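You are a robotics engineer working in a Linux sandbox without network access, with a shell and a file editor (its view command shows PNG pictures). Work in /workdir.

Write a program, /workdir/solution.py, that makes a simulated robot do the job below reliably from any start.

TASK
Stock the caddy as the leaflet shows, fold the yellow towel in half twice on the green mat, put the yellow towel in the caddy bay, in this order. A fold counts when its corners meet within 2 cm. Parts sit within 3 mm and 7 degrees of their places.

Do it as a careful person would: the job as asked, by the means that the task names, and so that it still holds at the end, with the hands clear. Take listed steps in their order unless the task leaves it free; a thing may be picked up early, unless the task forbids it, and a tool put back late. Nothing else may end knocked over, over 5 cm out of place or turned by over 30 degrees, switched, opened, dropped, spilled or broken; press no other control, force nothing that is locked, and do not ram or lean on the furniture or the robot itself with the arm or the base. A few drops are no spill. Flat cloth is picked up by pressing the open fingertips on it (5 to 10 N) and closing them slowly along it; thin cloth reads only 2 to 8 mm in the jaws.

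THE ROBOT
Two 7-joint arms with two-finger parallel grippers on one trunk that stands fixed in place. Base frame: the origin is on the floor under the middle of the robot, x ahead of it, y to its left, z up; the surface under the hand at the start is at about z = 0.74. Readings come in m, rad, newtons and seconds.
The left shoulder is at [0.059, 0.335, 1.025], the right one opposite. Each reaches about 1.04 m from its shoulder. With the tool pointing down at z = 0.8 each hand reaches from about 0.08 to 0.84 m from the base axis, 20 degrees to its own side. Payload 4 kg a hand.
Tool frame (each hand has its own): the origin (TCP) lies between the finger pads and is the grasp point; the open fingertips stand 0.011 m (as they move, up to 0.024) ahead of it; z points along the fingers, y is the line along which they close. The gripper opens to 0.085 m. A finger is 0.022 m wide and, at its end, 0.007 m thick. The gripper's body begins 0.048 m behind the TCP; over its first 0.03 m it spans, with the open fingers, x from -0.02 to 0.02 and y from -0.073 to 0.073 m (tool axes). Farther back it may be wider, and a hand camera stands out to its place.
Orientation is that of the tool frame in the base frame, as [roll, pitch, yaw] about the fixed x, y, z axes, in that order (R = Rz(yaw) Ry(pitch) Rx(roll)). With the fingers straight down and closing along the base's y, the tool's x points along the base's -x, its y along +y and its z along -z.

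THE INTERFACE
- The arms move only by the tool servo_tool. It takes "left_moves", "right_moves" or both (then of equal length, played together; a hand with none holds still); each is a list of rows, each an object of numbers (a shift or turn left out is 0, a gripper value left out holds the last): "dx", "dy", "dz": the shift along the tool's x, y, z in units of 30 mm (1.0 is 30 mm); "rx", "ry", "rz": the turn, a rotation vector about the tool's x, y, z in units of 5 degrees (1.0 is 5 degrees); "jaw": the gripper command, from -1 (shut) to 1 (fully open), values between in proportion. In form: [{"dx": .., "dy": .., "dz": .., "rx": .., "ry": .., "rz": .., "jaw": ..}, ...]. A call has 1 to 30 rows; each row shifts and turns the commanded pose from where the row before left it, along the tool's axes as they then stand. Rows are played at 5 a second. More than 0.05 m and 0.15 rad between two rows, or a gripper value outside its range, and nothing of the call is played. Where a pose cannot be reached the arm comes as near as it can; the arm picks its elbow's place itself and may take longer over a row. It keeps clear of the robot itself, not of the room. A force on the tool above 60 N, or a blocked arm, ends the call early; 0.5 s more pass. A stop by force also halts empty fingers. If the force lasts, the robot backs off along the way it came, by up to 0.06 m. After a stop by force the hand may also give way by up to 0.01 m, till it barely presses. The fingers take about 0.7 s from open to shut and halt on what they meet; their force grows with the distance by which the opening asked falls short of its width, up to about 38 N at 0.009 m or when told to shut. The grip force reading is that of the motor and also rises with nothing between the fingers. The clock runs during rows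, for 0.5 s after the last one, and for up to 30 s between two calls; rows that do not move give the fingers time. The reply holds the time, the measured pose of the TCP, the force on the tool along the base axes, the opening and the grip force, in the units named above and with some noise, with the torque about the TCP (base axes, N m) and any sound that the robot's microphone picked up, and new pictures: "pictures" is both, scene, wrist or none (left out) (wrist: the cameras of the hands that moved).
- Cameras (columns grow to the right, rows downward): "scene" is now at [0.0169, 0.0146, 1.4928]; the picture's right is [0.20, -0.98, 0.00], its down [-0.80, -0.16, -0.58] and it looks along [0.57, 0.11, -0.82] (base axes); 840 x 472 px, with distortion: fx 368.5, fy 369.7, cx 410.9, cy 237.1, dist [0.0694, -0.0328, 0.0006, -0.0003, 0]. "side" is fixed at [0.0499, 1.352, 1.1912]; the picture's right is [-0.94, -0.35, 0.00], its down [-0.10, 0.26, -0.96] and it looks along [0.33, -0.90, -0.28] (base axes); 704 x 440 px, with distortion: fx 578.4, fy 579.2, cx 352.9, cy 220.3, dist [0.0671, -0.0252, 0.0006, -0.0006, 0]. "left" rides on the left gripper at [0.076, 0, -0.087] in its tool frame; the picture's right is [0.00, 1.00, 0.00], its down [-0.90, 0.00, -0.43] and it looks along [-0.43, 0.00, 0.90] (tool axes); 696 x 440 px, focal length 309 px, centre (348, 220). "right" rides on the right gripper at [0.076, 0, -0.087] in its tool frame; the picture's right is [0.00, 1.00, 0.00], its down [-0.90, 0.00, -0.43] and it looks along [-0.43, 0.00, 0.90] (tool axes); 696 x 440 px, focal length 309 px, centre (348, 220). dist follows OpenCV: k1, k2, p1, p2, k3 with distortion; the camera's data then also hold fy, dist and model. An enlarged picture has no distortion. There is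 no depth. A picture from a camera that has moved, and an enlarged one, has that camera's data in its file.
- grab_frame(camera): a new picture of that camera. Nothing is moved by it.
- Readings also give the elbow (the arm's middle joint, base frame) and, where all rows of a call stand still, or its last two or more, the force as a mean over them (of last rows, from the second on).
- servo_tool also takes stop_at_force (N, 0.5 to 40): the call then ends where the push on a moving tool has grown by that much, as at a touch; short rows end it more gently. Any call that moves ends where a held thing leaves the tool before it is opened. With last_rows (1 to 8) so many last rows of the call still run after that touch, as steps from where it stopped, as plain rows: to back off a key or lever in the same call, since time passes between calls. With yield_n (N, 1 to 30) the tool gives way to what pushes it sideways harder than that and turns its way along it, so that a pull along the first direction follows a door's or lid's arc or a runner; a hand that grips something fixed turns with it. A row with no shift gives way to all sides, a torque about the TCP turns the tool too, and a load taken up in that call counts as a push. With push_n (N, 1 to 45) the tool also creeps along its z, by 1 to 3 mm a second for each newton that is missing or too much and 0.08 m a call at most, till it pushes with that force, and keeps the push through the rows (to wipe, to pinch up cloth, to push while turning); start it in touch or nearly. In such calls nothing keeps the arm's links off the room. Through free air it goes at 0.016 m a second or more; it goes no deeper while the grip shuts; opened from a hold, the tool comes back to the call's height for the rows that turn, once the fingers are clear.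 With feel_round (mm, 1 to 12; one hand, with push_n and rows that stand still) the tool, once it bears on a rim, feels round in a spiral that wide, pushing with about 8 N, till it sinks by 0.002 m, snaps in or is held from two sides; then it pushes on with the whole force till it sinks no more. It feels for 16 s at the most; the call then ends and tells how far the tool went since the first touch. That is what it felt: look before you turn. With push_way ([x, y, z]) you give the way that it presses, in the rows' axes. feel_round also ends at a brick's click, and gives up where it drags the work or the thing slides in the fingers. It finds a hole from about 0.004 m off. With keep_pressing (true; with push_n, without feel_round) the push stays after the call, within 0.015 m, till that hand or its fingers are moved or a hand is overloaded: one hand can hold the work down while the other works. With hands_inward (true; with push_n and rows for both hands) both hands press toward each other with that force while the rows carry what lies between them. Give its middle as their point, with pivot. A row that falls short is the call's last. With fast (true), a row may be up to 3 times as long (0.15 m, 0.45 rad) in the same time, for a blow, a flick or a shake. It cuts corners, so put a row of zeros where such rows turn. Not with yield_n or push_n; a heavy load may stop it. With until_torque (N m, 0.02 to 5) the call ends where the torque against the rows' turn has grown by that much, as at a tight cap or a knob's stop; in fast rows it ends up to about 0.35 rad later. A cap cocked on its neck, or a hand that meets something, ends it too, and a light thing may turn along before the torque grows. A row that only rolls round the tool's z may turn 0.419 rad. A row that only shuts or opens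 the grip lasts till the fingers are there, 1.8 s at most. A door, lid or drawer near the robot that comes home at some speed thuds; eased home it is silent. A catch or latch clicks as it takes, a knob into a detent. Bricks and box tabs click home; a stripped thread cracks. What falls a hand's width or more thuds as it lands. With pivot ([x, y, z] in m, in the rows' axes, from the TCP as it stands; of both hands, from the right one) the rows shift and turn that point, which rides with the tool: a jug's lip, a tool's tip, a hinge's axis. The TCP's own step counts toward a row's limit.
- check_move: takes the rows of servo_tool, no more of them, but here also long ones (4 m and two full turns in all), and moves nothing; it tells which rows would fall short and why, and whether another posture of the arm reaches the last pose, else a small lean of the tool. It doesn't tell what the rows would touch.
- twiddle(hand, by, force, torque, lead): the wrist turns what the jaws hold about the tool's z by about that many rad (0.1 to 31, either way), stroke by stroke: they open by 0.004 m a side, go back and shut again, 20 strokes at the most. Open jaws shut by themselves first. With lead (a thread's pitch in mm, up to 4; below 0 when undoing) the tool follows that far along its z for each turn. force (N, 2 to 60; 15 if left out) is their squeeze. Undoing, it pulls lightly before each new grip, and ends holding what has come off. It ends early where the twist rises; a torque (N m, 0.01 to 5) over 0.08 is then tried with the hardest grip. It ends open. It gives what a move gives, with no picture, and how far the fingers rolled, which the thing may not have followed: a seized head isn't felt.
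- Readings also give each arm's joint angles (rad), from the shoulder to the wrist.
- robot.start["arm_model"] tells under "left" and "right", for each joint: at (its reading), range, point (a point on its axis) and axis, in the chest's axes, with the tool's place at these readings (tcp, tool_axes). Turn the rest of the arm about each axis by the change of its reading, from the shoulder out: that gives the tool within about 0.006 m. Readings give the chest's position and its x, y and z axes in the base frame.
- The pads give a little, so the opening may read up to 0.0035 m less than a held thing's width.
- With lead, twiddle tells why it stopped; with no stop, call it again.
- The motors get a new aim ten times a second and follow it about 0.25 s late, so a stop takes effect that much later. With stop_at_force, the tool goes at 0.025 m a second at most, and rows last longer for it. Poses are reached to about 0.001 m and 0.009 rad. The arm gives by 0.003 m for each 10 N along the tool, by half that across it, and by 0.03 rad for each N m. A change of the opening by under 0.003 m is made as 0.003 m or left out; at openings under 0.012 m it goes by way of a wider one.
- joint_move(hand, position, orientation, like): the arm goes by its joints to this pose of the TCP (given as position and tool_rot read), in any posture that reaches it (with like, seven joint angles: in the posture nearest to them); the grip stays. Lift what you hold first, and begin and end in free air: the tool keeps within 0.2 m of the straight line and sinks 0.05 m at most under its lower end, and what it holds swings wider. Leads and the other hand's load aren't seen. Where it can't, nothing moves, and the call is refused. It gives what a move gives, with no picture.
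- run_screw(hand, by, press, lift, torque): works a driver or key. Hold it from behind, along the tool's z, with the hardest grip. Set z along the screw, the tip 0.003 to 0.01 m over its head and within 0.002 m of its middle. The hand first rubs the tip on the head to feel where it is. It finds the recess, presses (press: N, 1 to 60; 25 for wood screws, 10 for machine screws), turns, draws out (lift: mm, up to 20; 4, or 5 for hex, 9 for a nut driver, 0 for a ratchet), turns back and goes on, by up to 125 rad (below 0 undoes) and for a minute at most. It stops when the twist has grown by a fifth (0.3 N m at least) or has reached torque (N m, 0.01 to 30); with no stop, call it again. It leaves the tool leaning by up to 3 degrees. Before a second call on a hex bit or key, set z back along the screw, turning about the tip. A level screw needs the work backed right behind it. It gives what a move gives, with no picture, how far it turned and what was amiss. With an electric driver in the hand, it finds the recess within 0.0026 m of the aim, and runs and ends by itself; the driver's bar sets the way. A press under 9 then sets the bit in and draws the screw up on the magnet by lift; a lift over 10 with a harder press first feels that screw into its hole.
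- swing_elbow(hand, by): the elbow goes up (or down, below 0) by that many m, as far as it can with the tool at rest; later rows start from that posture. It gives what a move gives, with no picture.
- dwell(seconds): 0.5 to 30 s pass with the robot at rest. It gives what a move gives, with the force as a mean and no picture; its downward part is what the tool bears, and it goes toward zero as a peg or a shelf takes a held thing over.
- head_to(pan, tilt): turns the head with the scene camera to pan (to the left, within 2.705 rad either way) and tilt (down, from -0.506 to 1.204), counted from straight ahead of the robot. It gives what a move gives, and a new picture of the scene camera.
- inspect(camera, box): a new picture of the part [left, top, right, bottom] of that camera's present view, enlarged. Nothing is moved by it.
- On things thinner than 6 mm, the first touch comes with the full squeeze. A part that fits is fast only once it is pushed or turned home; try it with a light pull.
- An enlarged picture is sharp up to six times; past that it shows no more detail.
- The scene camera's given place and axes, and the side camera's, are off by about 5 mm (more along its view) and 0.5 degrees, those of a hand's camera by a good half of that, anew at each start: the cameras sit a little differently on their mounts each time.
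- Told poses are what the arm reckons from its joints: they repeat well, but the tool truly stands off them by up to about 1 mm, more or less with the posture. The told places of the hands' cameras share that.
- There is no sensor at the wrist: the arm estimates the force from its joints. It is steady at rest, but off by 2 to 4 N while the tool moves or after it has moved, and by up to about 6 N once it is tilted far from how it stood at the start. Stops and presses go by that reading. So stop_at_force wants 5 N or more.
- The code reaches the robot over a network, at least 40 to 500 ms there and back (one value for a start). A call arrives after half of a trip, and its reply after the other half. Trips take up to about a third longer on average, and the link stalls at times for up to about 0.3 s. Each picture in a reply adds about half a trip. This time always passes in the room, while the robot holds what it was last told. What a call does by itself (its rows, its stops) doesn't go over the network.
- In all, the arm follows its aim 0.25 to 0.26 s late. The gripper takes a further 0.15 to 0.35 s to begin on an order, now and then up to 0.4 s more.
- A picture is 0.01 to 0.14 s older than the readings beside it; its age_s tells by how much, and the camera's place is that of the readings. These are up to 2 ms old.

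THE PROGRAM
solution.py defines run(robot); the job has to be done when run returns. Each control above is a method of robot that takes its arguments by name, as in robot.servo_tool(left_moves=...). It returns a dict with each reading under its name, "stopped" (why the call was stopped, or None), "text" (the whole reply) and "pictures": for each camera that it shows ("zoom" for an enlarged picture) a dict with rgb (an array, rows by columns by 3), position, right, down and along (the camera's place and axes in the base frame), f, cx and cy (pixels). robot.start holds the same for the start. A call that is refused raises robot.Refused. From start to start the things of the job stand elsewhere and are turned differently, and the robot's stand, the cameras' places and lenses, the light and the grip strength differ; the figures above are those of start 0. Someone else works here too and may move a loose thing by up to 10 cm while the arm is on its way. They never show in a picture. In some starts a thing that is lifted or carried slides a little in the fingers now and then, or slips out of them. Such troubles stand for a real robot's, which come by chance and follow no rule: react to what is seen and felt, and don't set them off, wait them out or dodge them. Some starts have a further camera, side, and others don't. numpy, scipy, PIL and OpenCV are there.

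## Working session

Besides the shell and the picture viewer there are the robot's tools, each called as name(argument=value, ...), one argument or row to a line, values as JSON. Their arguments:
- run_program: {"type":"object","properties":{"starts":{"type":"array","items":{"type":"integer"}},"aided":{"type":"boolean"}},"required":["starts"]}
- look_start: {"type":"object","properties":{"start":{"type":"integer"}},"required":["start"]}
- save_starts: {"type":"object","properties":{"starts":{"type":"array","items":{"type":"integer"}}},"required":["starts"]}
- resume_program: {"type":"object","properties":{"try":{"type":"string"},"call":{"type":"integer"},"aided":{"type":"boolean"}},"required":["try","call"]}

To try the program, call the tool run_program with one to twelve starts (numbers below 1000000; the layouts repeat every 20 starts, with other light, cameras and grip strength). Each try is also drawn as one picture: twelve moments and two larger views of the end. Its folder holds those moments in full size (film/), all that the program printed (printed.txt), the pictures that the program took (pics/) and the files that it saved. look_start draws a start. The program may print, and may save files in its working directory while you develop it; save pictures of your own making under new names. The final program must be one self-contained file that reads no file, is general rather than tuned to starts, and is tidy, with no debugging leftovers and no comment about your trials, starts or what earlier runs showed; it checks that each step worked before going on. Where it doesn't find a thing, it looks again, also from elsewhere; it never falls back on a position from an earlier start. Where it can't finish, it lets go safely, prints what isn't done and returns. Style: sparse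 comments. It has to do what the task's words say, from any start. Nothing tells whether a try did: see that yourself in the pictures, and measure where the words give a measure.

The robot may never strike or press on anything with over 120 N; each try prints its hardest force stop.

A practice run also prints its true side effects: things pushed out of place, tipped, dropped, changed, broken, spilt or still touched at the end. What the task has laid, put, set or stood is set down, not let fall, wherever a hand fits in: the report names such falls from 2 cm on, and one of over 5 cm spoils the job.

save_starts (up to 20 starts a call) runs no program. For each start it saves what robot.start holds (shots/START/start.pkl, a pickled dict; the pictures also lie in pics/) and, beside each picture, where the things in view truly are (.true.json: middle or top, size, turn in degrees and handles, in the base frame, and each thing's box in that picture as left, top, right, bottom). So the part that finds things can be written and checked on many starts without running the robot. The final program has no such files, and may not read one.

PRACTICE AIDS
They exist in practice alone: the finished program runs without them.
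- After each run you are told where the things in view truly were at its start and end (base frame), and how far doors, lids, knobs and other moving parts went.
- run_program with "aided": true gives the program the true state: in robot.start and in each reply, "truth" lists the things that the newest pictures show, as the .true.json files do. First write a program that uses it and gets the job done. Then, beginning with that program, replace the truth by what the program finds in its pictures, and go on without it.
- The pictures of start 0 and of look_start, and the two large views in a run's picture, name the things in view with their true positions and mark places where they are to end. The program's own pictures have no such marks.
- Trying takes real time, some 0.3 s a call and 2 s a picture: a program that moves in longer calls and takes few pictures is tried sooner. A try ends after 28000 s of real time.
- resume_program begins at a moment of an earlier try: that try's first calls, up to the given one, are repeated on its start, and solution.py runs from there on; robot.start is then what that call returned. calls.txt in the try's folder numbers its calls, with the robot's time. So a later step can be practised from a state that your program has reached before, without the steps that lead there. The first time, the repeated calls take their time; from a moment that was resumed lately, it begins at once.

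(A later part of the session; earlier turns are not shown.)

```bash
cd /workdir; ls; wc -l src/*.py exp/*.py; cat mk.sh mk2.sh mk3.sh; cat src/base.py
```

```text
__pycache__
crop.py
exp
grid.py
mk.sh
mk2.sh
mk3.sh
mont.py
pics
runs
sheet.py
shots
solution.py
src
start0
tmp
   263 src/base.py
    98 src/caddy.py
   127 src/cloth.py
   123 src/parts.py
    54 src/see.py
   222 src/shop.py
   428 src/towel.py
    78 exp/carry.py
   131 exp/dbg.py
    20 exp/e1.py
    14 exp/e10.py
    16 exp/e11.py
    87 exp/e12.py
    27 exp/e2.py
    30 exp/e3.py
    29 exp/e4.py
   153 exp/e5.py
    31 exp/e6.py
    40 exp/e7.py
    81 exp/e9.py
    71 exp/prim.py
    12 exp/r1.py
    21 exp/r2.py
    16 exp/res.py
   112 exp/s1.py
    22 exp/t10.py
    68 exp/t11.py
   119 exp/t5.py
   241 exp/t8.py
   150 exp/t9.py
    38 exp/u1.py
    45 exp/u2.py
    29 exp/u3.py
    35 exp/u4.py
    52 exp/u5.py
    25 exp/u6.py
    46 exp/u7.py
    42 exp/u8.py
     9 exp/u9.py
    23 exp/v1.py
    15 exp/v2.py
    52 exp/v3.py
    36 exp/v4.py
    61 exp/v5.py
    62 exp/v6.py
    61 exp/v7.py
     9 exp/v8.py
  3524 total
#!/bin/bash
cat "$@" > /workdir/solution.py
python3 -m py_compile /workdir/solution.py
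cd /workdir; ./mk.sh src/base.py src/see.py src/caddy.py src/parts.py src/cloth.py src/shop.py src/towel.py exp/dbg.py "$@"
#!/bin/sh
cat exp/res.py "$1" > tmp/_x.py && ./mk2.sh tmp/_x.py
import copy
import functools
import itertools

import cv2
import numpy as np
from scipy import ndimage
from scipy.optimize import least_squares
from scipy.spatial.transform import Rotation as Rot

HANDS = ("left", "right")
DOWN = np.diag([-1.0, 1.0, -1.0])
MAX_OPEN = 0.085
UP = np.array([0.0, 0.0, 1.0])
SHOULDER = {"left": np.array([0.059, 0.335, 1.025]), "right": np.array([0.059, -0.335, 1.025])}
ROLL_SIGN = {"left": -1, "right": 1}
UPPER_ARM, FOREARM, WRIST_TO_TCP = 0.421, 0.314, 0.31


def unit(v):
    v = np.asarray(v, float)
    return v / (np.linalg.norm(v) + 1e-12)


def norm(v):
    return float(np.linalg.norm(v))


def wrap(a):
    return (a + np.pi) % (2 * np.pi) - np.pi


def heading(a):
    return np.array([np.cos(a), np.sin(a)])


def bearing(v):
    return float(np.arctan2(v[1], v[0]))


def at(xy, z):
    return np.array([xy[0], xy[1], z], float)


def turn(axis, angle):
    return Rot.from_rotvec(unit(axis) * angle).as_matrix()


def down(yaw, lean=(0.0, 0.0)):
    """Fingers down, leaning toward the level vector lean by its length; at yaw 0 the camera is on the robot's side."""
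    return Rot.from_rotvec([lean[1], -lean[0], 0.0]).as_matrix() @ turn(UP, yaw) @ DOWN


def yaw_lean(R):
    lean = unit(R[:2, 2]) * np.arccos(np.clip(-R[2, 2], -1, 1))
    upright = Rot.from_rotvec([lean[1], -lean[0], 0.0]).as_matrix().T @ R
    return float(np.arctan2(-upright[0, 1], upright[1, 1])), lean


def outward(hand, p):
    return bearing(np.asarray(p)[:2] - SHOULDER[hand][:2])


def elbow_and_wrist(hand, p, R):
    wrist = p - WRIST_TO_TCP * R[:, 2]
    v = wrist - SHOULDER[hand]
    d = norm(v)
    slope = np.arcsin(v[2] / d) + np.arccos(np.clip((d * d + UPPER_ARM ** 2 - FOREARM ** 2) / (2 * d * UPPER_ARM), -1, 1))
    return SHOULDER[hand] + UPPER_ARM * at(unit(v[:2]) * np.cos(slope), np.sin(slope)), wrist


def in_reach(hand, p, R, margin=0.03):
    elbow, wrist = elbow_and_wrist(hand, p, R)
    return 0.27 < norm(wrist - SHOULDER[hand]) < UPPER_ARM + FOREARM - margin and unit(wrist - elbow) @ R[:, 2] > np.cos(1.9)


def arm_balls(hand, p, R):
    elbow, wrist = elbow_and_wrist(hand, p, R)
    return np.c_[np.r_[np.linspace(SHOULDER[hand], elbow, 6), np.linspace(elbow, wrist, 5)], np.linspace(0.1, 0.06, 11)]


def reaching(hand, p, yaw, lean=(0.0, 0.0)):
    """This orientation, leaning outward or inward by as much as it takes to reach p."""
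    for extra in sorted(np.arange(-1.2, 1.2, 0.04), key=abs):
        R = down(yaw, np.asarray(lean) + extra * heading(outward(hand, p)))
        if in_reach(hand, np.asarray(p, float), R):
            return R
    return down(yaw, lean)


def tip(w):
    """How far the fingertips stand ahead of the TCP at this opening."""
    return 0.011 + 0.055 * (np.sqrt(1 - ((w / 2 - 0.005) / 0.057) ** 2) - 0.753)


def hand_balls(p, R, w):
    """Fingers, gripper, cameras and wrist as rows of centre and radius; the fingers come first."""
    balls = [(0, s * (w / 2 + 0.004), z, 0.012) for z in (0.005, -0.012) for s in (-1, 1)]
    for s in (-1, 1):
        balls += [(0, s * (w / 2 + 0.008), -0.03, 0.017), (0, s * (w / 4 + 0.034), -0.06, 0.02), (0.055, s * 0.028, -0.152, 0.025)]
    balls += [(0, 0, -0.09, 0.04), (0, 0, -0.13, 0.042), (0, 0, -0.18, 0.042), (0, 0, -0.24, 0.055), (0, 0, -0.31, 0.07)]
    balls = np.array(balls + [(0.076, 0, -0.1, 0.02)])
    return np.c_[p + balls[:, :3] @ R.T, balls[:, 3]]


def gap_to_posts(balls, posts):
    """The least distance to upright cylinders given as rows of x, y, radius, top."""
    if not len(posts):
        return 1.0
    posts = np.asarray(posts, float)
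    aside = np.linalg.norm(balls[:, None, :2] - posts[:, :2], axis=-1) - posts[:, 2]
    above = balls[:, None, 2] - posts[:, 3]
    return float((np.hypot(np.maximum(aside, 0), np.maximum(above, 0)) - balls[:, None, 3]).min())


def gap_between(a, b):
    return float((np.linalg.norm(a[:, None, :3] - b[:, :3], axis=-1) - a[:, None, 3] - b[:, 3]).min())


def roll(hand, p, yaw):
    """The last joint's turn from its natural place; its stops lie near half a turn either way."""
    return wrap(yaw - outward(hand, p) - np.pi)


def unwound(hand, p, R):
    """A pose as position, yaw and lean, with the yaw counted so that the last joint never has to pass its stop."""
    yaw, lean = yaw_lean(R)
    return np.r_[p, outward(hand, p) + (yaw - outward(hand, p)) % (2 * np.pi), lean]


def eye_pose(hand, target, yaw, distance, ahead=0.03):
    """A pose within reach from which the hand's camera has the target in view."""
    for lean in sorted(np.arange(-0.8, 1.2, 0.04), key=abs):
        R = down(yaw, lean * heading(outward(hand, target)))
        p = target - R @ [ahead, 0, distance]
        if in_reach(hand, p, R):
            break
    return p, R


class View:
    """A picture with its camera."""

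    def __init__(self, pic):
        self.rgb = np.ascontiguousarray(pic["rgb"])
        self.pos = np.array(pic["position"], float)
        u, _, vt = np.linalg.svd(np.array([pic["right"], pic["down"], pic["along"]], float).T)
        self.R = u @ vt
        self.K = np.array([[pic["f"], 0, pic["cx"]], [0, pic.get("fy", pic["f"]), pic["cy"]], [0, 0, 1]], float)
        self.dist = np.array(pic.get("dist", np.zeros(5)), float)

    def corrected(self, error):
        view = copy.copy(self)
        view.pos, view.R = self.pos + self.R @ error[:3], self.R @ Rot.from_rotvec(error[3:]).as_matrix()
        return view

    def project(self, points):
        c = (np.asarray(points, float) - self.pos) @ self.R
        z = np.maximum(c[..., 2], 1e-3)
        x, y = c[..., 0] / z, c[..., 1] / z
        if self.dist.any():
            k1, k2, p1, p2, k3 = self.dist
            r2 = x * x + y * y
            q = np.minimum(r2, 2.5)
            s = 1 + q * (k1 + q * (k2 + q * k3))
            x, y = x * s + 2 * p1 * x * y + p2 * (r2 + 2 * x * x), y * s + p1 * (r2 + 2 * y * y) + 2 * p2 * x * y
        return np.stack([self.K[0, 0] * x + self.K[0, 2], self.K[1, 1] * y + self.K[1, 2]], -1)

    def rays(self, pixels):
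        px = np.asarray(pixels, float)
        n = cv2.undistortPoints(px.reshape(-1, 1, 2), self.K, self.dist).reshape(-1, 2)
        d = np.c_[n, np.ones(len(n))] @ self.R.T
        return (d / np.linalg.norm(d, axis=1, keepdims=True)).reshape(px.shape[:-1] + (3,))

    def on_level(self, pixels, z):
        d = self.rays(pixels)
        return self.pos + d * ((z - self.pos[2]) / d[..., 2:3])

    def sample(self, points, image=None):
        px = self.project(points).astype(np.float32)
        return cv2.remap(self.rgb if image is None else image, px[..., 0], px[..., 1], cv2.INTER_LINEAR)


class Body:
    """The robot with its last readings."""

    def __init__(self, robot):
        self.robot = robot
        self.state = {}
        self.note(robot.start)
        self.jaw = {h: 2 * min(self.width(h), MAX_OPEN) / MAX_OPEN - 1 for h in HANDS}

    def note(self, reply):
        self.state.update(reply)
        return reply

    def pos(self, hand):
        return np.array(self.state[hand + "_position"], float)

    def rot(self, hand):
        return Rot.from_euler("xyz", self.state[hand + "_tool_rot"]).as_matrix()

    def width(self, hand):
        return self.state[hand + "_gripper_width"]

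    def force(self, hand):
        return np.array(self.state[hand + "_force"], float)

    def joints(self, hand):
        return np.array(self.state[hand + "_joint angles"], float)

    def leaning(self, hand, p):
        """The pose at p with the hand turned as it is, as far as that is in reach."""
        return p, reaching(hand, p, *yaw_lean(self.rot(hand)))

    def rows(self, paths, speed=0.2, spin=0.7):
        """Rows through each hand's waypoints (position, orientation, opening); None keeps a value."""
        now = {}
        for h in paths:
            yaw, lean = yaw_lean(self.rot(h))
            by_joint = np.pi + ROLL_SIGN[h] * self.joints(h)[6] + outward(h, self.pos(h))
            now[h] = np.r_[self.pos(h), by_joint + wrap(yaw - by_joint), lean, self.jaw[h]]
        out = {h: [] for h in paths}
        for points in zip(*paths.values()):
            goal, n = {}, 1.0
            for h, point in zip(paths, points):
                p, R, w = (tuple(point) + (None, None))[:3]
                g = goal[h] = now[h].copy()
                if p is not None:
                    g[:3] = p
                if R is not None:
                    g[:6] = unwound(h, g[:3], R)
                if w is not None:
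                    g[6] = np.clip(2 * w / MAX_OPEN - 1, -1, 1)
                d = g - now[h]
                n = max(n, 5 * norm(d[:3]) / speed, 5 * (abs(d[3]) + norm(d[4:6])) / spin)
            for h in paths:
                line = np.linspace(now[h], goal[h], int(np.ceil(n - 1e-6)) + 1)
                for a, b in zip(line, line[1:]):
                    Ra, Rb = down(a[3], a[4:6]), down(b[3], b[4:6])
                    step = np.r_[Ra.T @ (b - a)[:3] / 0.03, Rot.from_matrix(Ra.T @ Rb).as_rotvec(degrees=True) / 5, b[6]]
                    out[h].append(dict(zip(("dx", "dy", "dz", "rx", "ry", "rz", "jaw"), map(float, step))))
            now = goal
        return out

    def play(self, rows, pictures=None, **options):
        n = len(next(iter(rows.values())))
        for i in range(0, n, 30):
            call = {h + "_moves": r[i:i + 30] for h, r in rows.items()}
            if pictures and i + 30 >= n:
                call["pictures"] = pictures
            reply = self.note(self.robot.servo_tool(**call, **options))
            for h, r in rows.items():
                self.jaw[h] = r[i:i + 30][-1]["jaw"]
            if reply["stopped"]:
                break
        return reply

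    def go(self, paths, speed=0.2, spin=0.7, **options):
        return self.play(self.rows(paths, speed, spin), **options)

    def move(self, hand, p=None, R=None, w=None, **options):
        return self.go({hand: [(p, R, w)]}, **options)
```

```bash
cd /workdir; cat src/towel.py
```

```text
X, Y = np.eye(2)
SHUT_TIP = 0.024
SKEW = 0.25
ROLL = 0.011
LEANS = sorted((l for l in np.mgrid[-1.12:1.13:0.07, -1.12:1.13:0.07].reshape(2, -1).T if norm(l) < 1.13), key=norm)
SIDE_LEANS = np.array([0, 0.05, -0.05, 0.1, -0.1, 0.15, -0.15, 0.2, -0.2, 0.3, -0.3, 0.45, -0.45, 0.6, -0.6, 0.8, -0.8])


class Lost(Exception):
    """The towel left a hand, or the hands could not follow."""


class Grip:
    """A pinch with one fingertip set down at xy and the other w farther along closing.

    Level fingertips on the cloth take the top layer alone. Tilted, the first one ploughs in from outside an edge and takes every layer.
    """

    def __init__(self, xy, closing, w, tilt=0.0):
        self.xy, self.closing, self.w, self.tilt = xy, closing, w, tilt

    def pose(self):
        R = down(self.yaw, self.tilt * self.closing + self.side * heading(self.yaw))
        across = R[:, 1] * np.sign(R[:2, 1] @ self.closing)
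        return at(self.xy, MAT + 0.0065 * self.tilt + 0.011 * abs(np.sin(self.side))) + self.w / 2 * across - tip(self.w) * R[:, 2], R

    def ways(self, hand, posts, swing=0.0, cost=0.0, side_cost=1.0):
        """Copies for each yaw and side lean in which the hand can pinch so and then turn by swing."""
        found = []
        for yaw in bearing(self.closing) + np.array([1, -1]) * np.pi / 2:
            r = roll(hand, self.xy, yaw)
            if abs(r) > 2.7 or abs(r + swing) > 2.7 - 0.3 * min(abs(swing), 1):
                continue
            for side in SIDE_LEANS:
                way = copy.copy(self)
                way.yaw, way.side, way.cost = yaw, side, cost + side_cost * abs(side) + 0.02 * abs(r) + max(0, abs(r) - 2.4)
                p, R = way.pose()
                if in_reach(hand, p, R, 0.02) and in_reach(hand, p + 0.07 * UP, R, 0.02) and gap_to_posts(hand_balls(p, R, self.w), posts) > 0.005:
                    way.balls = np.r_[hand_balls(p, R, self.w), arm_balls(hand, p, R)]
                    found.append(way)
        return found


def best_pair(lefts, rights):
    """The cheapest grips that keep the two arms apart, and their cost."""
    for f, g in sorted(itertools.product(lefts, rights), key=lambda t: t[0].cost + t[1].cost)[:2000]:
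        if gap_between(f.balls, g.balls) > 0.025:
            return {"left": f, "right": g}, f.cost + g.cost
    return None, np.inf


def foot(cloth, grip, tip_xy):
    """Where the first fingertip goes for a grip at this tip of the outline."""
    if grip.tilt:
        return cloth.edge_before(tip_xy + 0.014 * grip.inward, grip.closing) - 0.005 * grip.closing
    return cloth.foothold(tip_xy, grip.closing, grip.w) - grip.w / 2 * grip.closing


def tip_grips(cloth, i, closing, slack, on_top, hand, posts, swing=0.0):
    """Ways to pinch point i of the outline, closing up to slack off this direction."""
    found = []
    for off in np.radians(np.arange(-90, 91, 15)):
        grip = Grip(None, heading(bearing(closing) + off), 0.042, 0.0 if on_top else 0.06)
        if abs(off) < slack and grip.closing @ cloth.inward(i) > 0.3:
            grip.tip, grip.inward = cloth.rim[i], cloth.inward(i)
            grip.xy = foot(cloth, grip, grip.tip)
            found += grip.ways(hand, posts, swing, 0.5 * abs(off), 0.4 if on_top else 1.0)
    return found


def posture(hand, xy, height, yaw, posts, lean=(0.0, 0.0)):
    """The pose with the shut fingertips here, leaning by as little as reach and the things on the table ask."""
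    for extra in LEANS + LEANS[:1]:
        R = down(yaw, extra + lean)
        p = at(xy, MAT + height + 0.011 * np.sin(norm(extra))) - SHUT_TIP * R[:, 2]
        if in_reach(hand, p, R) and gap_to_posts(hand_balls(p, R, 0.02)[4:], posts) > 0.012:
            break
    return p, R


class Bar:
    """Both hands with the towel between them, as the ends of a level bar that points from the right hand to the left."""

    def __init__(self, job):
        self.job, self.posts = job, job.posts()
        self.measure()
        self.yaws = {h: yaw_lean(job.rot(h))[0] - self.angle for h in HANDS}

    def measure(self):
        left, right = (self.job.fingertips(h)[:2] for h in HANDS)
        self.middle, self.length, self.angle = (left + right) / 2, norm(left - right), bearing(left - right)

    def poses(self, xy, height, angle, length):
        for apart in np.arange(0, 0.6, 0.05):
            poses = {h: posture(h, xy + s * length / 2 * heading(angle), height, self.yaws[h] + angle, self.posts, -s * apart * heading(angle))
                     for h, s in zip(HANDS, (1, -1))}
            if gap_between(*(hand_balls(*poses[h], 0.02) for h in HANDS)) > 0.02:
                break
        return poses

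    def go(self, *stops, angle=None, length=None, speed=0.12, strict=True, **options):
        """Through these stops, each a middle and a height over the mat; the angle and the length change on the way to the first."""
        self.measure()
        angle, length = self.angle + (0 if angle is None else wrap(angle - self.angle)), length or self.length
        now = np.r_[self.middle, self.job.fingertips("left")[2] - MAT, self.angle, self.length]
        steps = []
        for xy, height in stops:
            goal = np.r_[xy, height, angle, length]
            n = int(max(norm((goal - now)[:3]) / 0.1, abs((goal - now)[3]) / 0.3)) + 1
            steps += [self.poses(q[:2], *q[2:]) for q in np.linspace(now, goal, n + 1)[1:]]
            now = goal
        self.job.go({h: [s[h] for s in steps] for h in HANDS}, speed, **options)
        self.measure()
        short = not options and max(norm(self.job.pos(h) - steps[-1][h][0]) for h in HANDS) > 0.01
        if strict and (short or not all(map(self.job.holds_cloth, HANDS))):
            log("LOST", short, [self.job.width(h) for h in HANDS])
            raise Lost

    def lay(self, end, way, drop, drag, low):
        """Draws the cloth, which hangs by drop, down along way until the fingertips are at end; its tail is dragged by about drag."""
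        start = end - (drop + drag) * way
        self.go((start, drop + 0.008), (start + (0.04 + drag) * way, drop - 0.02 - 0.7 * drag), (end - 0.03 * way, low + 0.022), (end, low), speed=0.08)


class Spreader(Bench):
    """Gets the towel to lie flat on the mat."""

    def fingertips(self, hand):
        return self.pos(hand) + SHUT_TIP * self.rot(hand)[:, 2]

    def holds_cloth(self, hand):
        return self.jaw[hand] < -0.99 and self.width(hand) > 0.0003

    def survey_towel(self):
        way = heading(outward("left", self.mat))
        aside = np.array([min(self.mat[0], 0.45), self.mat[1] - 0.45, 1.05])
        self.go({"left": [(at(self.mat - 0.12 * way, 1.12), down(bearing(-way), 0.42 * way), MAX_OPEN)],
                 "right": [(aside, down(outward("right", aside) + np.pi), 0.04)]}, speed=0.24)
        self.view = self.look("left")
        return Cloth(self.view, self.mat, Plan(self.mat, 0.36, 0.0015, MAT + 0.003))

    def close_look(self, hand, xy, half):
        return Cloth(self.look(hand), self.mat, Plan(xy, half, 0.001, MAT + 0.002))

    def hover(self, grips):
        poses = {h: grip.pose() for h, grip in grips.items()}
        high = {h: at(p[:2] + 0.03 * (len(grips) - 1) * np.sign(SHOULDER[h][1]) * Y, 0.95) for h, (p, R) in poses.items()}
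        self.go({h: [(high[h], reaching(h, high[h], *yaw_lean(R)), grips[h].w), (p + 0.07 * UP, R)] for h, (p, R) in poses.items()}, speed=0.22)
        if max(norm(self.pos(h) - p - 0.07 * UP) for h, (p, R) in poses.items()) > 0.006:
            log("NOT THERE")
            raise Lost

    def gather(self, grips):
        """Presses the fingertips on the cloth and draws it up into a ridge between them."""
        poses = {h: grip.pose() for h, grip in grips.items()}
        if self.go({h: [(p + 0.03 * UP, R), (p + 0.007 * UP,)] for h, (p, R) in poses.items()}, speed=0.1)["stopped"]:
            raise Lost
        rows = {}
        for h, grip in grips.items():
            widths = np.linspace(grip.w, 0.014, 6)
            slide = bool(grip.tilt) * np.sign(poses[h][1][:2, 1] @ grip.closing) * (widths[0] - widths[1]) / 2 / 0.03
            rows[h] = [{"jaw": self.jaw[h]}] * 4 + [{"dy": slide, "jaw": 2 * w / MAX_OPEN - 1} for w in widths[1:]]
        self.play(rows, push_n=5)
        log("   down", [round(1000 * (self.fingertips(h)[2] - MAT), 1) for h in grips], [round(self.force(h)[2], 1) for h in grips], [grips[h].side for h in grips])

    def nip(self, grips):
        self.go({h: [(self.pos(h) + z / 1000 * UP, None, 0.0) for z in (1, 1.5, 2, 2.5, 3, 3.5, 4, 6, 12, 20, 28)] for h in grips})
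        log("   pinched", [self.width(h) for h in grips])
        if not all(map(self.holds_cloth, grips)):
            self.go({h: [(self.pos(h) - 0.02 * UP,)] for h in grips}, speed=0.1)
            self.let_go({h: -grip.closing for h, grip in grips.items()}, 0.02, 0.03)
            raise Lost

    def pinch(self, grips):
        self.gather(grips)
        self.nip(grips)

    def pinch_tips(self, grips):
        self.hover(grips)
        for h, grip in grips.items():
            close = self.close_look(h, grip.tip, 0.1)
            found = [xy for xy in (close.farthest(-grip.inward, grip.tip, reach) for reach in (0.02, 0.05)) if xy is not None]
            if not found:
                log("NO TIP")
                raise Lost
            grip.xy = foot(close, grip, found[0])
        self.pinch(grips)

    def rise(self, hands):
        self.go({h: [self.leaning(h, at(self.pos(h)[:2] + k * np.sign(SHOULDER[h][1]) * Y, max(self.pos(h)[2], z))) for k, z in ((0, 0.88), (0.03, 0.96))] for h in hands})

    def let_go(self, ways, w, sweep, rise=True):
        """Opens toward each hand's way and strokes on along it, so that the pinched ridge lies down flat."""
        start = {h: self.pos(h) for h in ways}
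        self.go({h: [(start[h] + at(way * w * k / 4, 0), None, w * k / 2) for k in (1, 2)] + [(None,)] * 2 for h, way in ways.items()})
        self.go({h: [self.leaning(h, start[h] + at(way * (w / 2 + k * sweep), z)) for k, z in ((1, 0), (1.3, 0.05))] for h, way in ways.items()}, speed=0.06)
        self.let_go_at = [p[:2] for p in start.values()]
        if rise:
            self.rise(ways)

    def shake_out(self, cloth, on_top):
        """Hangs the towel from one outlying point and draws it down across the mat, which leaves a corner at its tail."""
        tips = sorted(cloth.tips(), key=lambda t: -0.05 * t[1] - norm(cloth.rim[t[0]] - cloth.centre) - self.dice.normal(0, 0.01))
        posts = self.posts()
        for i, _ in tips:
            grips = tip_grips(cloth, i, cloth.inward(i), 1.2, on_top, "left", posts)
            if grips:
                break
        else:
            raise Unfinished("the towel is out of reach")
        grip = min(grips, key=lambda g: g.cost)
        drawing("it%02d" % self.round, self.view, cloth, [grip.tip])
        self.pinch_tips({"left": grip})
        way, start = unit((0.6, 0.8)), self.mat - 0.15
        stops = ((start, 0.46), (start, 0.42), (start + 0.36 * way, 0.07), (start + 0.42 * way, 0.01))
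        path = [posture("left", xy, height, bearing(way) + np.pi / 2, posts) for xy, height in stops]
        self.go({"left": [posture("left", self.fingertips("left"), height, grip.yaw, posts) for height in (0.15, 0.36)] + path[:1]})
        self.go({"left": path[1:]}, speed=0.12)
        self.let_go({"left": way}, 0.03, 0.02)

    def choose_pair(self, cloth):
        """Grips at two points that likely lie on one edge of the towel, and whether these are its corners."""
        posts, like = self.posts(), dict(cloth.tips())
        pairs = [(i, j) for i in like for j in like if i != j]
        for i in [i for i in like if like[i] > 0.2]:
            after, before = cloth.legs(i)
            pairs += [(i, after), (before, i)]
        options = []
        for i, j in pairs:
            d, stray, q = norm(cloth.rim[i] - cloth.rim[j]), cloth.stray(i, j), [like.get(k, 0.0) for k in (i, j)]
            stale = sum(norm(cloth.rim[k] - xy) < 0.07 for k in (i, j) for xy in self.let_go_at)
            if d > 0.11 and (j - i) % len(cloth.rim) < len(cloth.rim) / 2:
                score = 0.12 * sum(np.sqrt(q)) + 0.5 * min(d, 0.62 - d) - (2 - 1.5 * np.sqrt(min(q))) * stray - 0.06 * stale
                options.append((score + self.dice.normal(0, 0.002 * self.round), i, j, cloth.area > 0.7 * AREA and 0.275 < d < 0.335 and stray < 0.015))
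        best = (0.1, None, False)
        for score, i, j, clean in sorted(options)[::-1]:
            if score < best[0]:
                break
            for ends in ((i, j), (j, i)):
                swing = wrap(np.pi / 2 - bearing(cloth.rim[ends[0]] - cloth.rim[ends[1]]))
                if abs(swing) < 2.0:
                    layered = [cloth.area < 0.6 * AREA and like.get(k, 0) > 0.2 and min(norm(cloth.rim[e] - cloth.rim[k]) for e in cloth.legs(k)) > 0.12 for k in ends]
                    grips, cost = best_pair(*(tip_grips(cloth, k, left_of(cloth.rim[j] - cloth.rim[i]), 1.6, top, h, posts, swing) for h, k, top in zip(HANDS, ends, layered)))
                    if score - 0.04 * cost - 0.005 * abs(swing) > best[0]:
                        best = score - 0.04 * cost - 0.005 * abs(swing), grips, clean
        log("   best %.3f" % best[0], best[2])
        return best[1:]

    def lay_out(self, bar, length=None):
        """Lays whatever hangs from the hands down away from the robot, so that its free edge ends up within easy reach."""
        start = np.array([max(self.mat[0] - 0.23, 0.28), self.mat[1] - 0.015])
        bar.go((bar.middle, 0.36), length=length, strict=False)
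        bar.go((start, 0.36), angle=np.pi / 2, strict=False)
        bar.go((start, 0.32), (start + 0.26 * X, 0.07), (start + 0.32 * X, 0.02), (start + 0.335 * X, 0.006), strict=False)
        self.let_go({h: X for h in HANDS}, 0.016, 0.05)

    def spread(self, grips, taut):
        self.pinch_tips(grips)
        bar = Bar(self)
        bar.go((bar.middle, 0.16), (bar.middle, 0.36), length=bar.length - 0.004, speed=0.15)
        if not taut:
            bar.go((np.array([max(self.mat[0] - 0.19, 0.3), self.mat[1]]), 0.37), angle=np.pi / 2, speed=0.15)
            bar.go((bar.middle, 0.37), length=0.44, stop_at_force=5)
            log("   taut", mm(bar.length))
        self.lay_out(bar, bar.length - 0.006 * (not taut))

    def smooth(self, corner, centre):
        """Strokes a curled corner flat."""
        way, posts = unit(corner - centre), self.posts()
        yaw = min(bearing(way) + np.array([1, -1]) * np.pi / 2, key=lambda y: abs(roll("left", corner, y)))
        path = [(*posture("left", corner + d * way, height, yaw, posts), 0.0) for d, height in ((-0.08, 0.18), (-0.08, 0.03), (-0.07, 0.0045), (0.005, 0.0045), (0.015, 0.04))]
        self.go({"left": path[:2]})
        self.go({"left": path[2:]}, speed=0.07)
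        self.rise(["left"])

    def recover(self):
        """Puts down whatever the hands still hold and lifts them clear."""
        if any(map(self.holds_cloth, HANDS)):
            held = [h for h in HANDS if self.jaw[h] < -0.99]
            if len(held) == 2:
                return self.lay_out(Bar(self))
        self.rise([h for h in HANDS if self.pos(h)[2] < 0.95] or HANDS)


class Folder(Spreader):
    """Folds the flat towel by lifting it along the fold line and laying the hanging halves down on each other."""

    def line_grips(self, quad, swing_to, insets):
        """Top grips at both ends of a line that halves the quad, closing across that line."""
        posts, best = self.posts(), (None, np.inf)
        for k in range(4):
            a, b, c, d = np.roll(quad, k, 0)
            ends = (a + b) / 2, (c + d) / 2
            swing = wrap(swing_to - bearing(ends[0] - ends[1]))
            if abs(swing) < 2.0 and norm(ends[0] - ends[1]) < 1.3 * norm(a - b):
                closing = -left_of(unit(ends[0] - ends[1]))
                ways = [Grip(xy + inset * unit(quad.mean(0) - xy) - 0.022 * closing, closing, 0.044).ways(h, posts, swing, -0.5 * closing[0], 10.0 if h == "left" and inset < 0.0205 else 1.0)
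                        for h, xy, inset in zip(HANDS, ends, insets)]
                best = min(best, best_pair(*ways), key=lambda t: t[1])
        return best[0]

    def centre_grip(self, hand, grip, inset, length=0.0):
        """Moves a hovering grip to the middle of its edge; what the edge lacks of length is rucked up at its far end."""
        inward = left_of(grip.closing) * (-1 if hand == "left" else 1)
        xy = grip.xy + grip.w / 2 * grip.closing
        cloth = self.close_look(hand, xy, 0.2)
        if not cloth.found:
            raise Lost
        edge = xy - inward * cloth.reach(xy, -inward, np.outer(np.linspace(-0.025, 0.025, 6), grip.closing))
        ahead, behind = (cloth.reach(edge, s * grip.closing, np.outer(np.linspace(0.012, 0.05, 8), inward)) for s in (1, -1))
        middle = edge + inset * inward + (ahead - behind + max(length - ahead - behind, 0) * grip.closing[0]) / 2 * grip.closing
        log("   centre", hand, "moved", mm([(middle - xy) @ grip.closing, (middle - xy) @ inward]), "edge", mm(ahead + behind))
        if abs((middle - xy) @ grip.closing) > 0.025 or norm(middle - xy) > 0.045:
            raise Lost
        grip.xy = middle - grip.w / 2 * grip.closing

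    def drag(self, shifts):
        """Sets the hovering fingertips down on the top layer and draws it along."""
        rows = {}
        for h, shift in shifts.items():
            still = {"jaw": self.jaw[h]}
            rows[h] = [still] * 4 + [dict(still, **dict(zip(("dx", "dy", "dz"), self.rot(h).T @ at(shift, 0) / 4 / 0.03)))] * 4
        self.play(rows, push_n=4)
        log("   dragged", [(round(1000 * (self.fingertips(h)[2] - MAT), 1), round(self.force(h)[2], 1)) for h in shifts])
        self.go({h: [(self.pos(h) + 0.03 * UP,)] for h in shifts}, speed=0.1)

    def first_fold(self, grips):
        self.hover(grips)
        length = max(SIDES, key=lambda side: abs(side - norm(grips["left"].xy - grips["right"].xy) - 0.042))
        for h in HANDS:
            self.centre_grip(h, grips[h], 0.021, length)
        aims(self, grips)
        self.pinch(grips)
        bar, way, drop = Bar(self), -left_of(heading(SKEW)), length / 2 - 0.017
        end = np.array([np.clip(0.56, self.mat[0] - 0.02, self.mat[0] + 0.04), self.mat[1] - 0.12])
        bar.go((bar.middle, drop + 0.03), speed=0.1)
        bar.go((end - (drop + 0.04) * way, drop + 0.03), angle=SKEW, speed=0.1)
        hanging(self)
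        bar.lay(end, way, drop, 0.04, 0.008)
        spots = {h: (self.pos(h) - at(0.025 * way, 0), self.rot(h)) for h in HANDS}
        self.let_go({h: way for h in HANDS}, 0.016, 0.025, False)
        gaps(self, "fold1", way, heading(SKEW), True)
        self.go({h: [(p + 0.04 * UP, R), (p,)] for h, (p, R) in spots.items()}, speed=0.1)
        self.drag({h: ROLL * way for h in HANDS})
        self.rise(HANDS)
        gaps(self, "rolled", way, heading(SKEW), True)

    def second_fold(self, grips):
        self.hover(grips)
        self.centre_grip("left", grips["left"], -0.005)
        zoom(self, "left", "zb%02d" % self.round)
        self.centre_grip("right", grips["right"], 0.011)
        aims(self, grips)
        self.gather(grips)
        p, inward = self.pos("left"), at(-0.025 * left_of(grips["left"].closing), 0)
        self.go({"left": [(p + 0.005 * UP,), (p + 0.03 * UP, None, 0.034), (p + inward + 0.03 * UP,)]}, speed=0.08)
        zoom(self, "left", "zg%02d" % self.round)
        self.move("left", p + inward + 0.004 * UP, speed=0.06)
        self.nip(grips)
        bar, self.drop = Bar(self), 0.135
        end = np.array([max(self.mat[0] - 0.16, 0.4), self.mat[1] - 0.09])
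        bar.go((bar.middle, self.drop + 0.03), speed=0.1)
        bar.go((end + (self.drop + 0.04) * X, self.drop + 0.03), angle=np.pi / 2, speed=0.1)
        hanging(self)
        bar.lay(end, -X, self.drop, 0.04, 0.011)
        self.ridges = {h: self.fingertips(h)[:2] for h in HANDS}
        self.let_go({h: -X for h in HANDS}, 0.02, 0.0)
        gaps(self, "fold2", -X, Y, True)

    def carry(self):
        """Takes the folded towel by the ridges that the last fold left, and lays it in the bay."""
        posts = self.posts()
        grips, _ = best_pair(*(Grip(self.ridges[h] - 0.027 * X, X, 0.038, 0.15).ways(h, posts) for h in HANDS))
        self.hover(grips)
        zoom(self, "left", "zc%02d" % self.round)
        self.pinch(grips)
        bar, way, high = Bar(self), -heading(self.caddy[2]), self.drop + 0.07
        end = placed(self.caddy, BAY + (-0.066, 0.01))
        bar.go((bar.middle + 0.03 * X, 0.08), (bar.middle + 0.1 * X, self.drop + 0.02), (bar.middle + 0.1 * X, high), speed=0.1)
        middle = end - 0.07 * way
        bar.go((np.array([middle[0], bar.middle[1]]), high), (middle, high), (end - (self.drop + 0.008) * way, high), angle=self.caddy[2] + np.pi / 2, speed=0.1)
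        bar.lay(end, way, self.drop, 0.008, 0.013)
        self.let_go({h: way for h in HANDS}, 0.016, 0.0)
        gaps(self, "bay", -X, Y)

    def fold(self):
        self.dice, self.let_go_at = np.random.default_rng(0), []
        folds = smoothed = 0
        for self.round in range(ROUNDS):
            cloth = self.survey_towel()
            if not cloth.found:
                raise Unfinished("the towel was not found")
            quad, (short, stray), share = cloth.quad(), cloth.flaws(), cloth.area / AREA
            log("===", self.round, self.state["clock"], "folds", folds, "area %.2f" % share, "box", mm(cloth.box()), "short", mm(np.minimum(short, 1)), "stray", mm(stray), towel(self)["lies_open"], mm(towel(self)["own_corners"]))
            drawing("it%02d" % self.round, self.view, cloth)
            done, folds = folds, 0
            try:
                if done == 2 and share < 0.34:
                    return self.carry()
                if done == 1 and 0.45 < share < 0.6 and stray < 0.015:
                    grips = self.line_grips(quad, np.pi / 2, (0.02, 0.011))
                    if grips:
                        self.second_fold(grips)
                        folds = 2
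                        continue
                if share > 0.95 and short.max() < 0.009 and stray < 0.012:
                    grips = self.line_grips(quad, SKEW, (0.021, 0.021))
                    if grips:
                        self.first_fold(grips)
                        folds = 1
                        continue
                if share > 0.88 and 0.009 <= short.max() < 0.05 and not smoothed:
                    for corner in quad[short >= 0.009]:
                        self.smooth(corner, cloth.centre)
                    smoothed = 1
                    continue
                smoothed = 0
                grips, taut = self.choose_pair(cloth) if self.let_go_at else (None, False)
                if grips:
                    drawing("it%02d" % self.round, self.view, cloth, [g.tip for g in grips.values()])
                    self.spread(grips, taut)
                else:
                    self.shake_out(cloth, done > 0 or self.round and self.dice.random() < 0.4)
            except Lost:
                self.recover()
        raise Unfinished("the towel is not folded")
```

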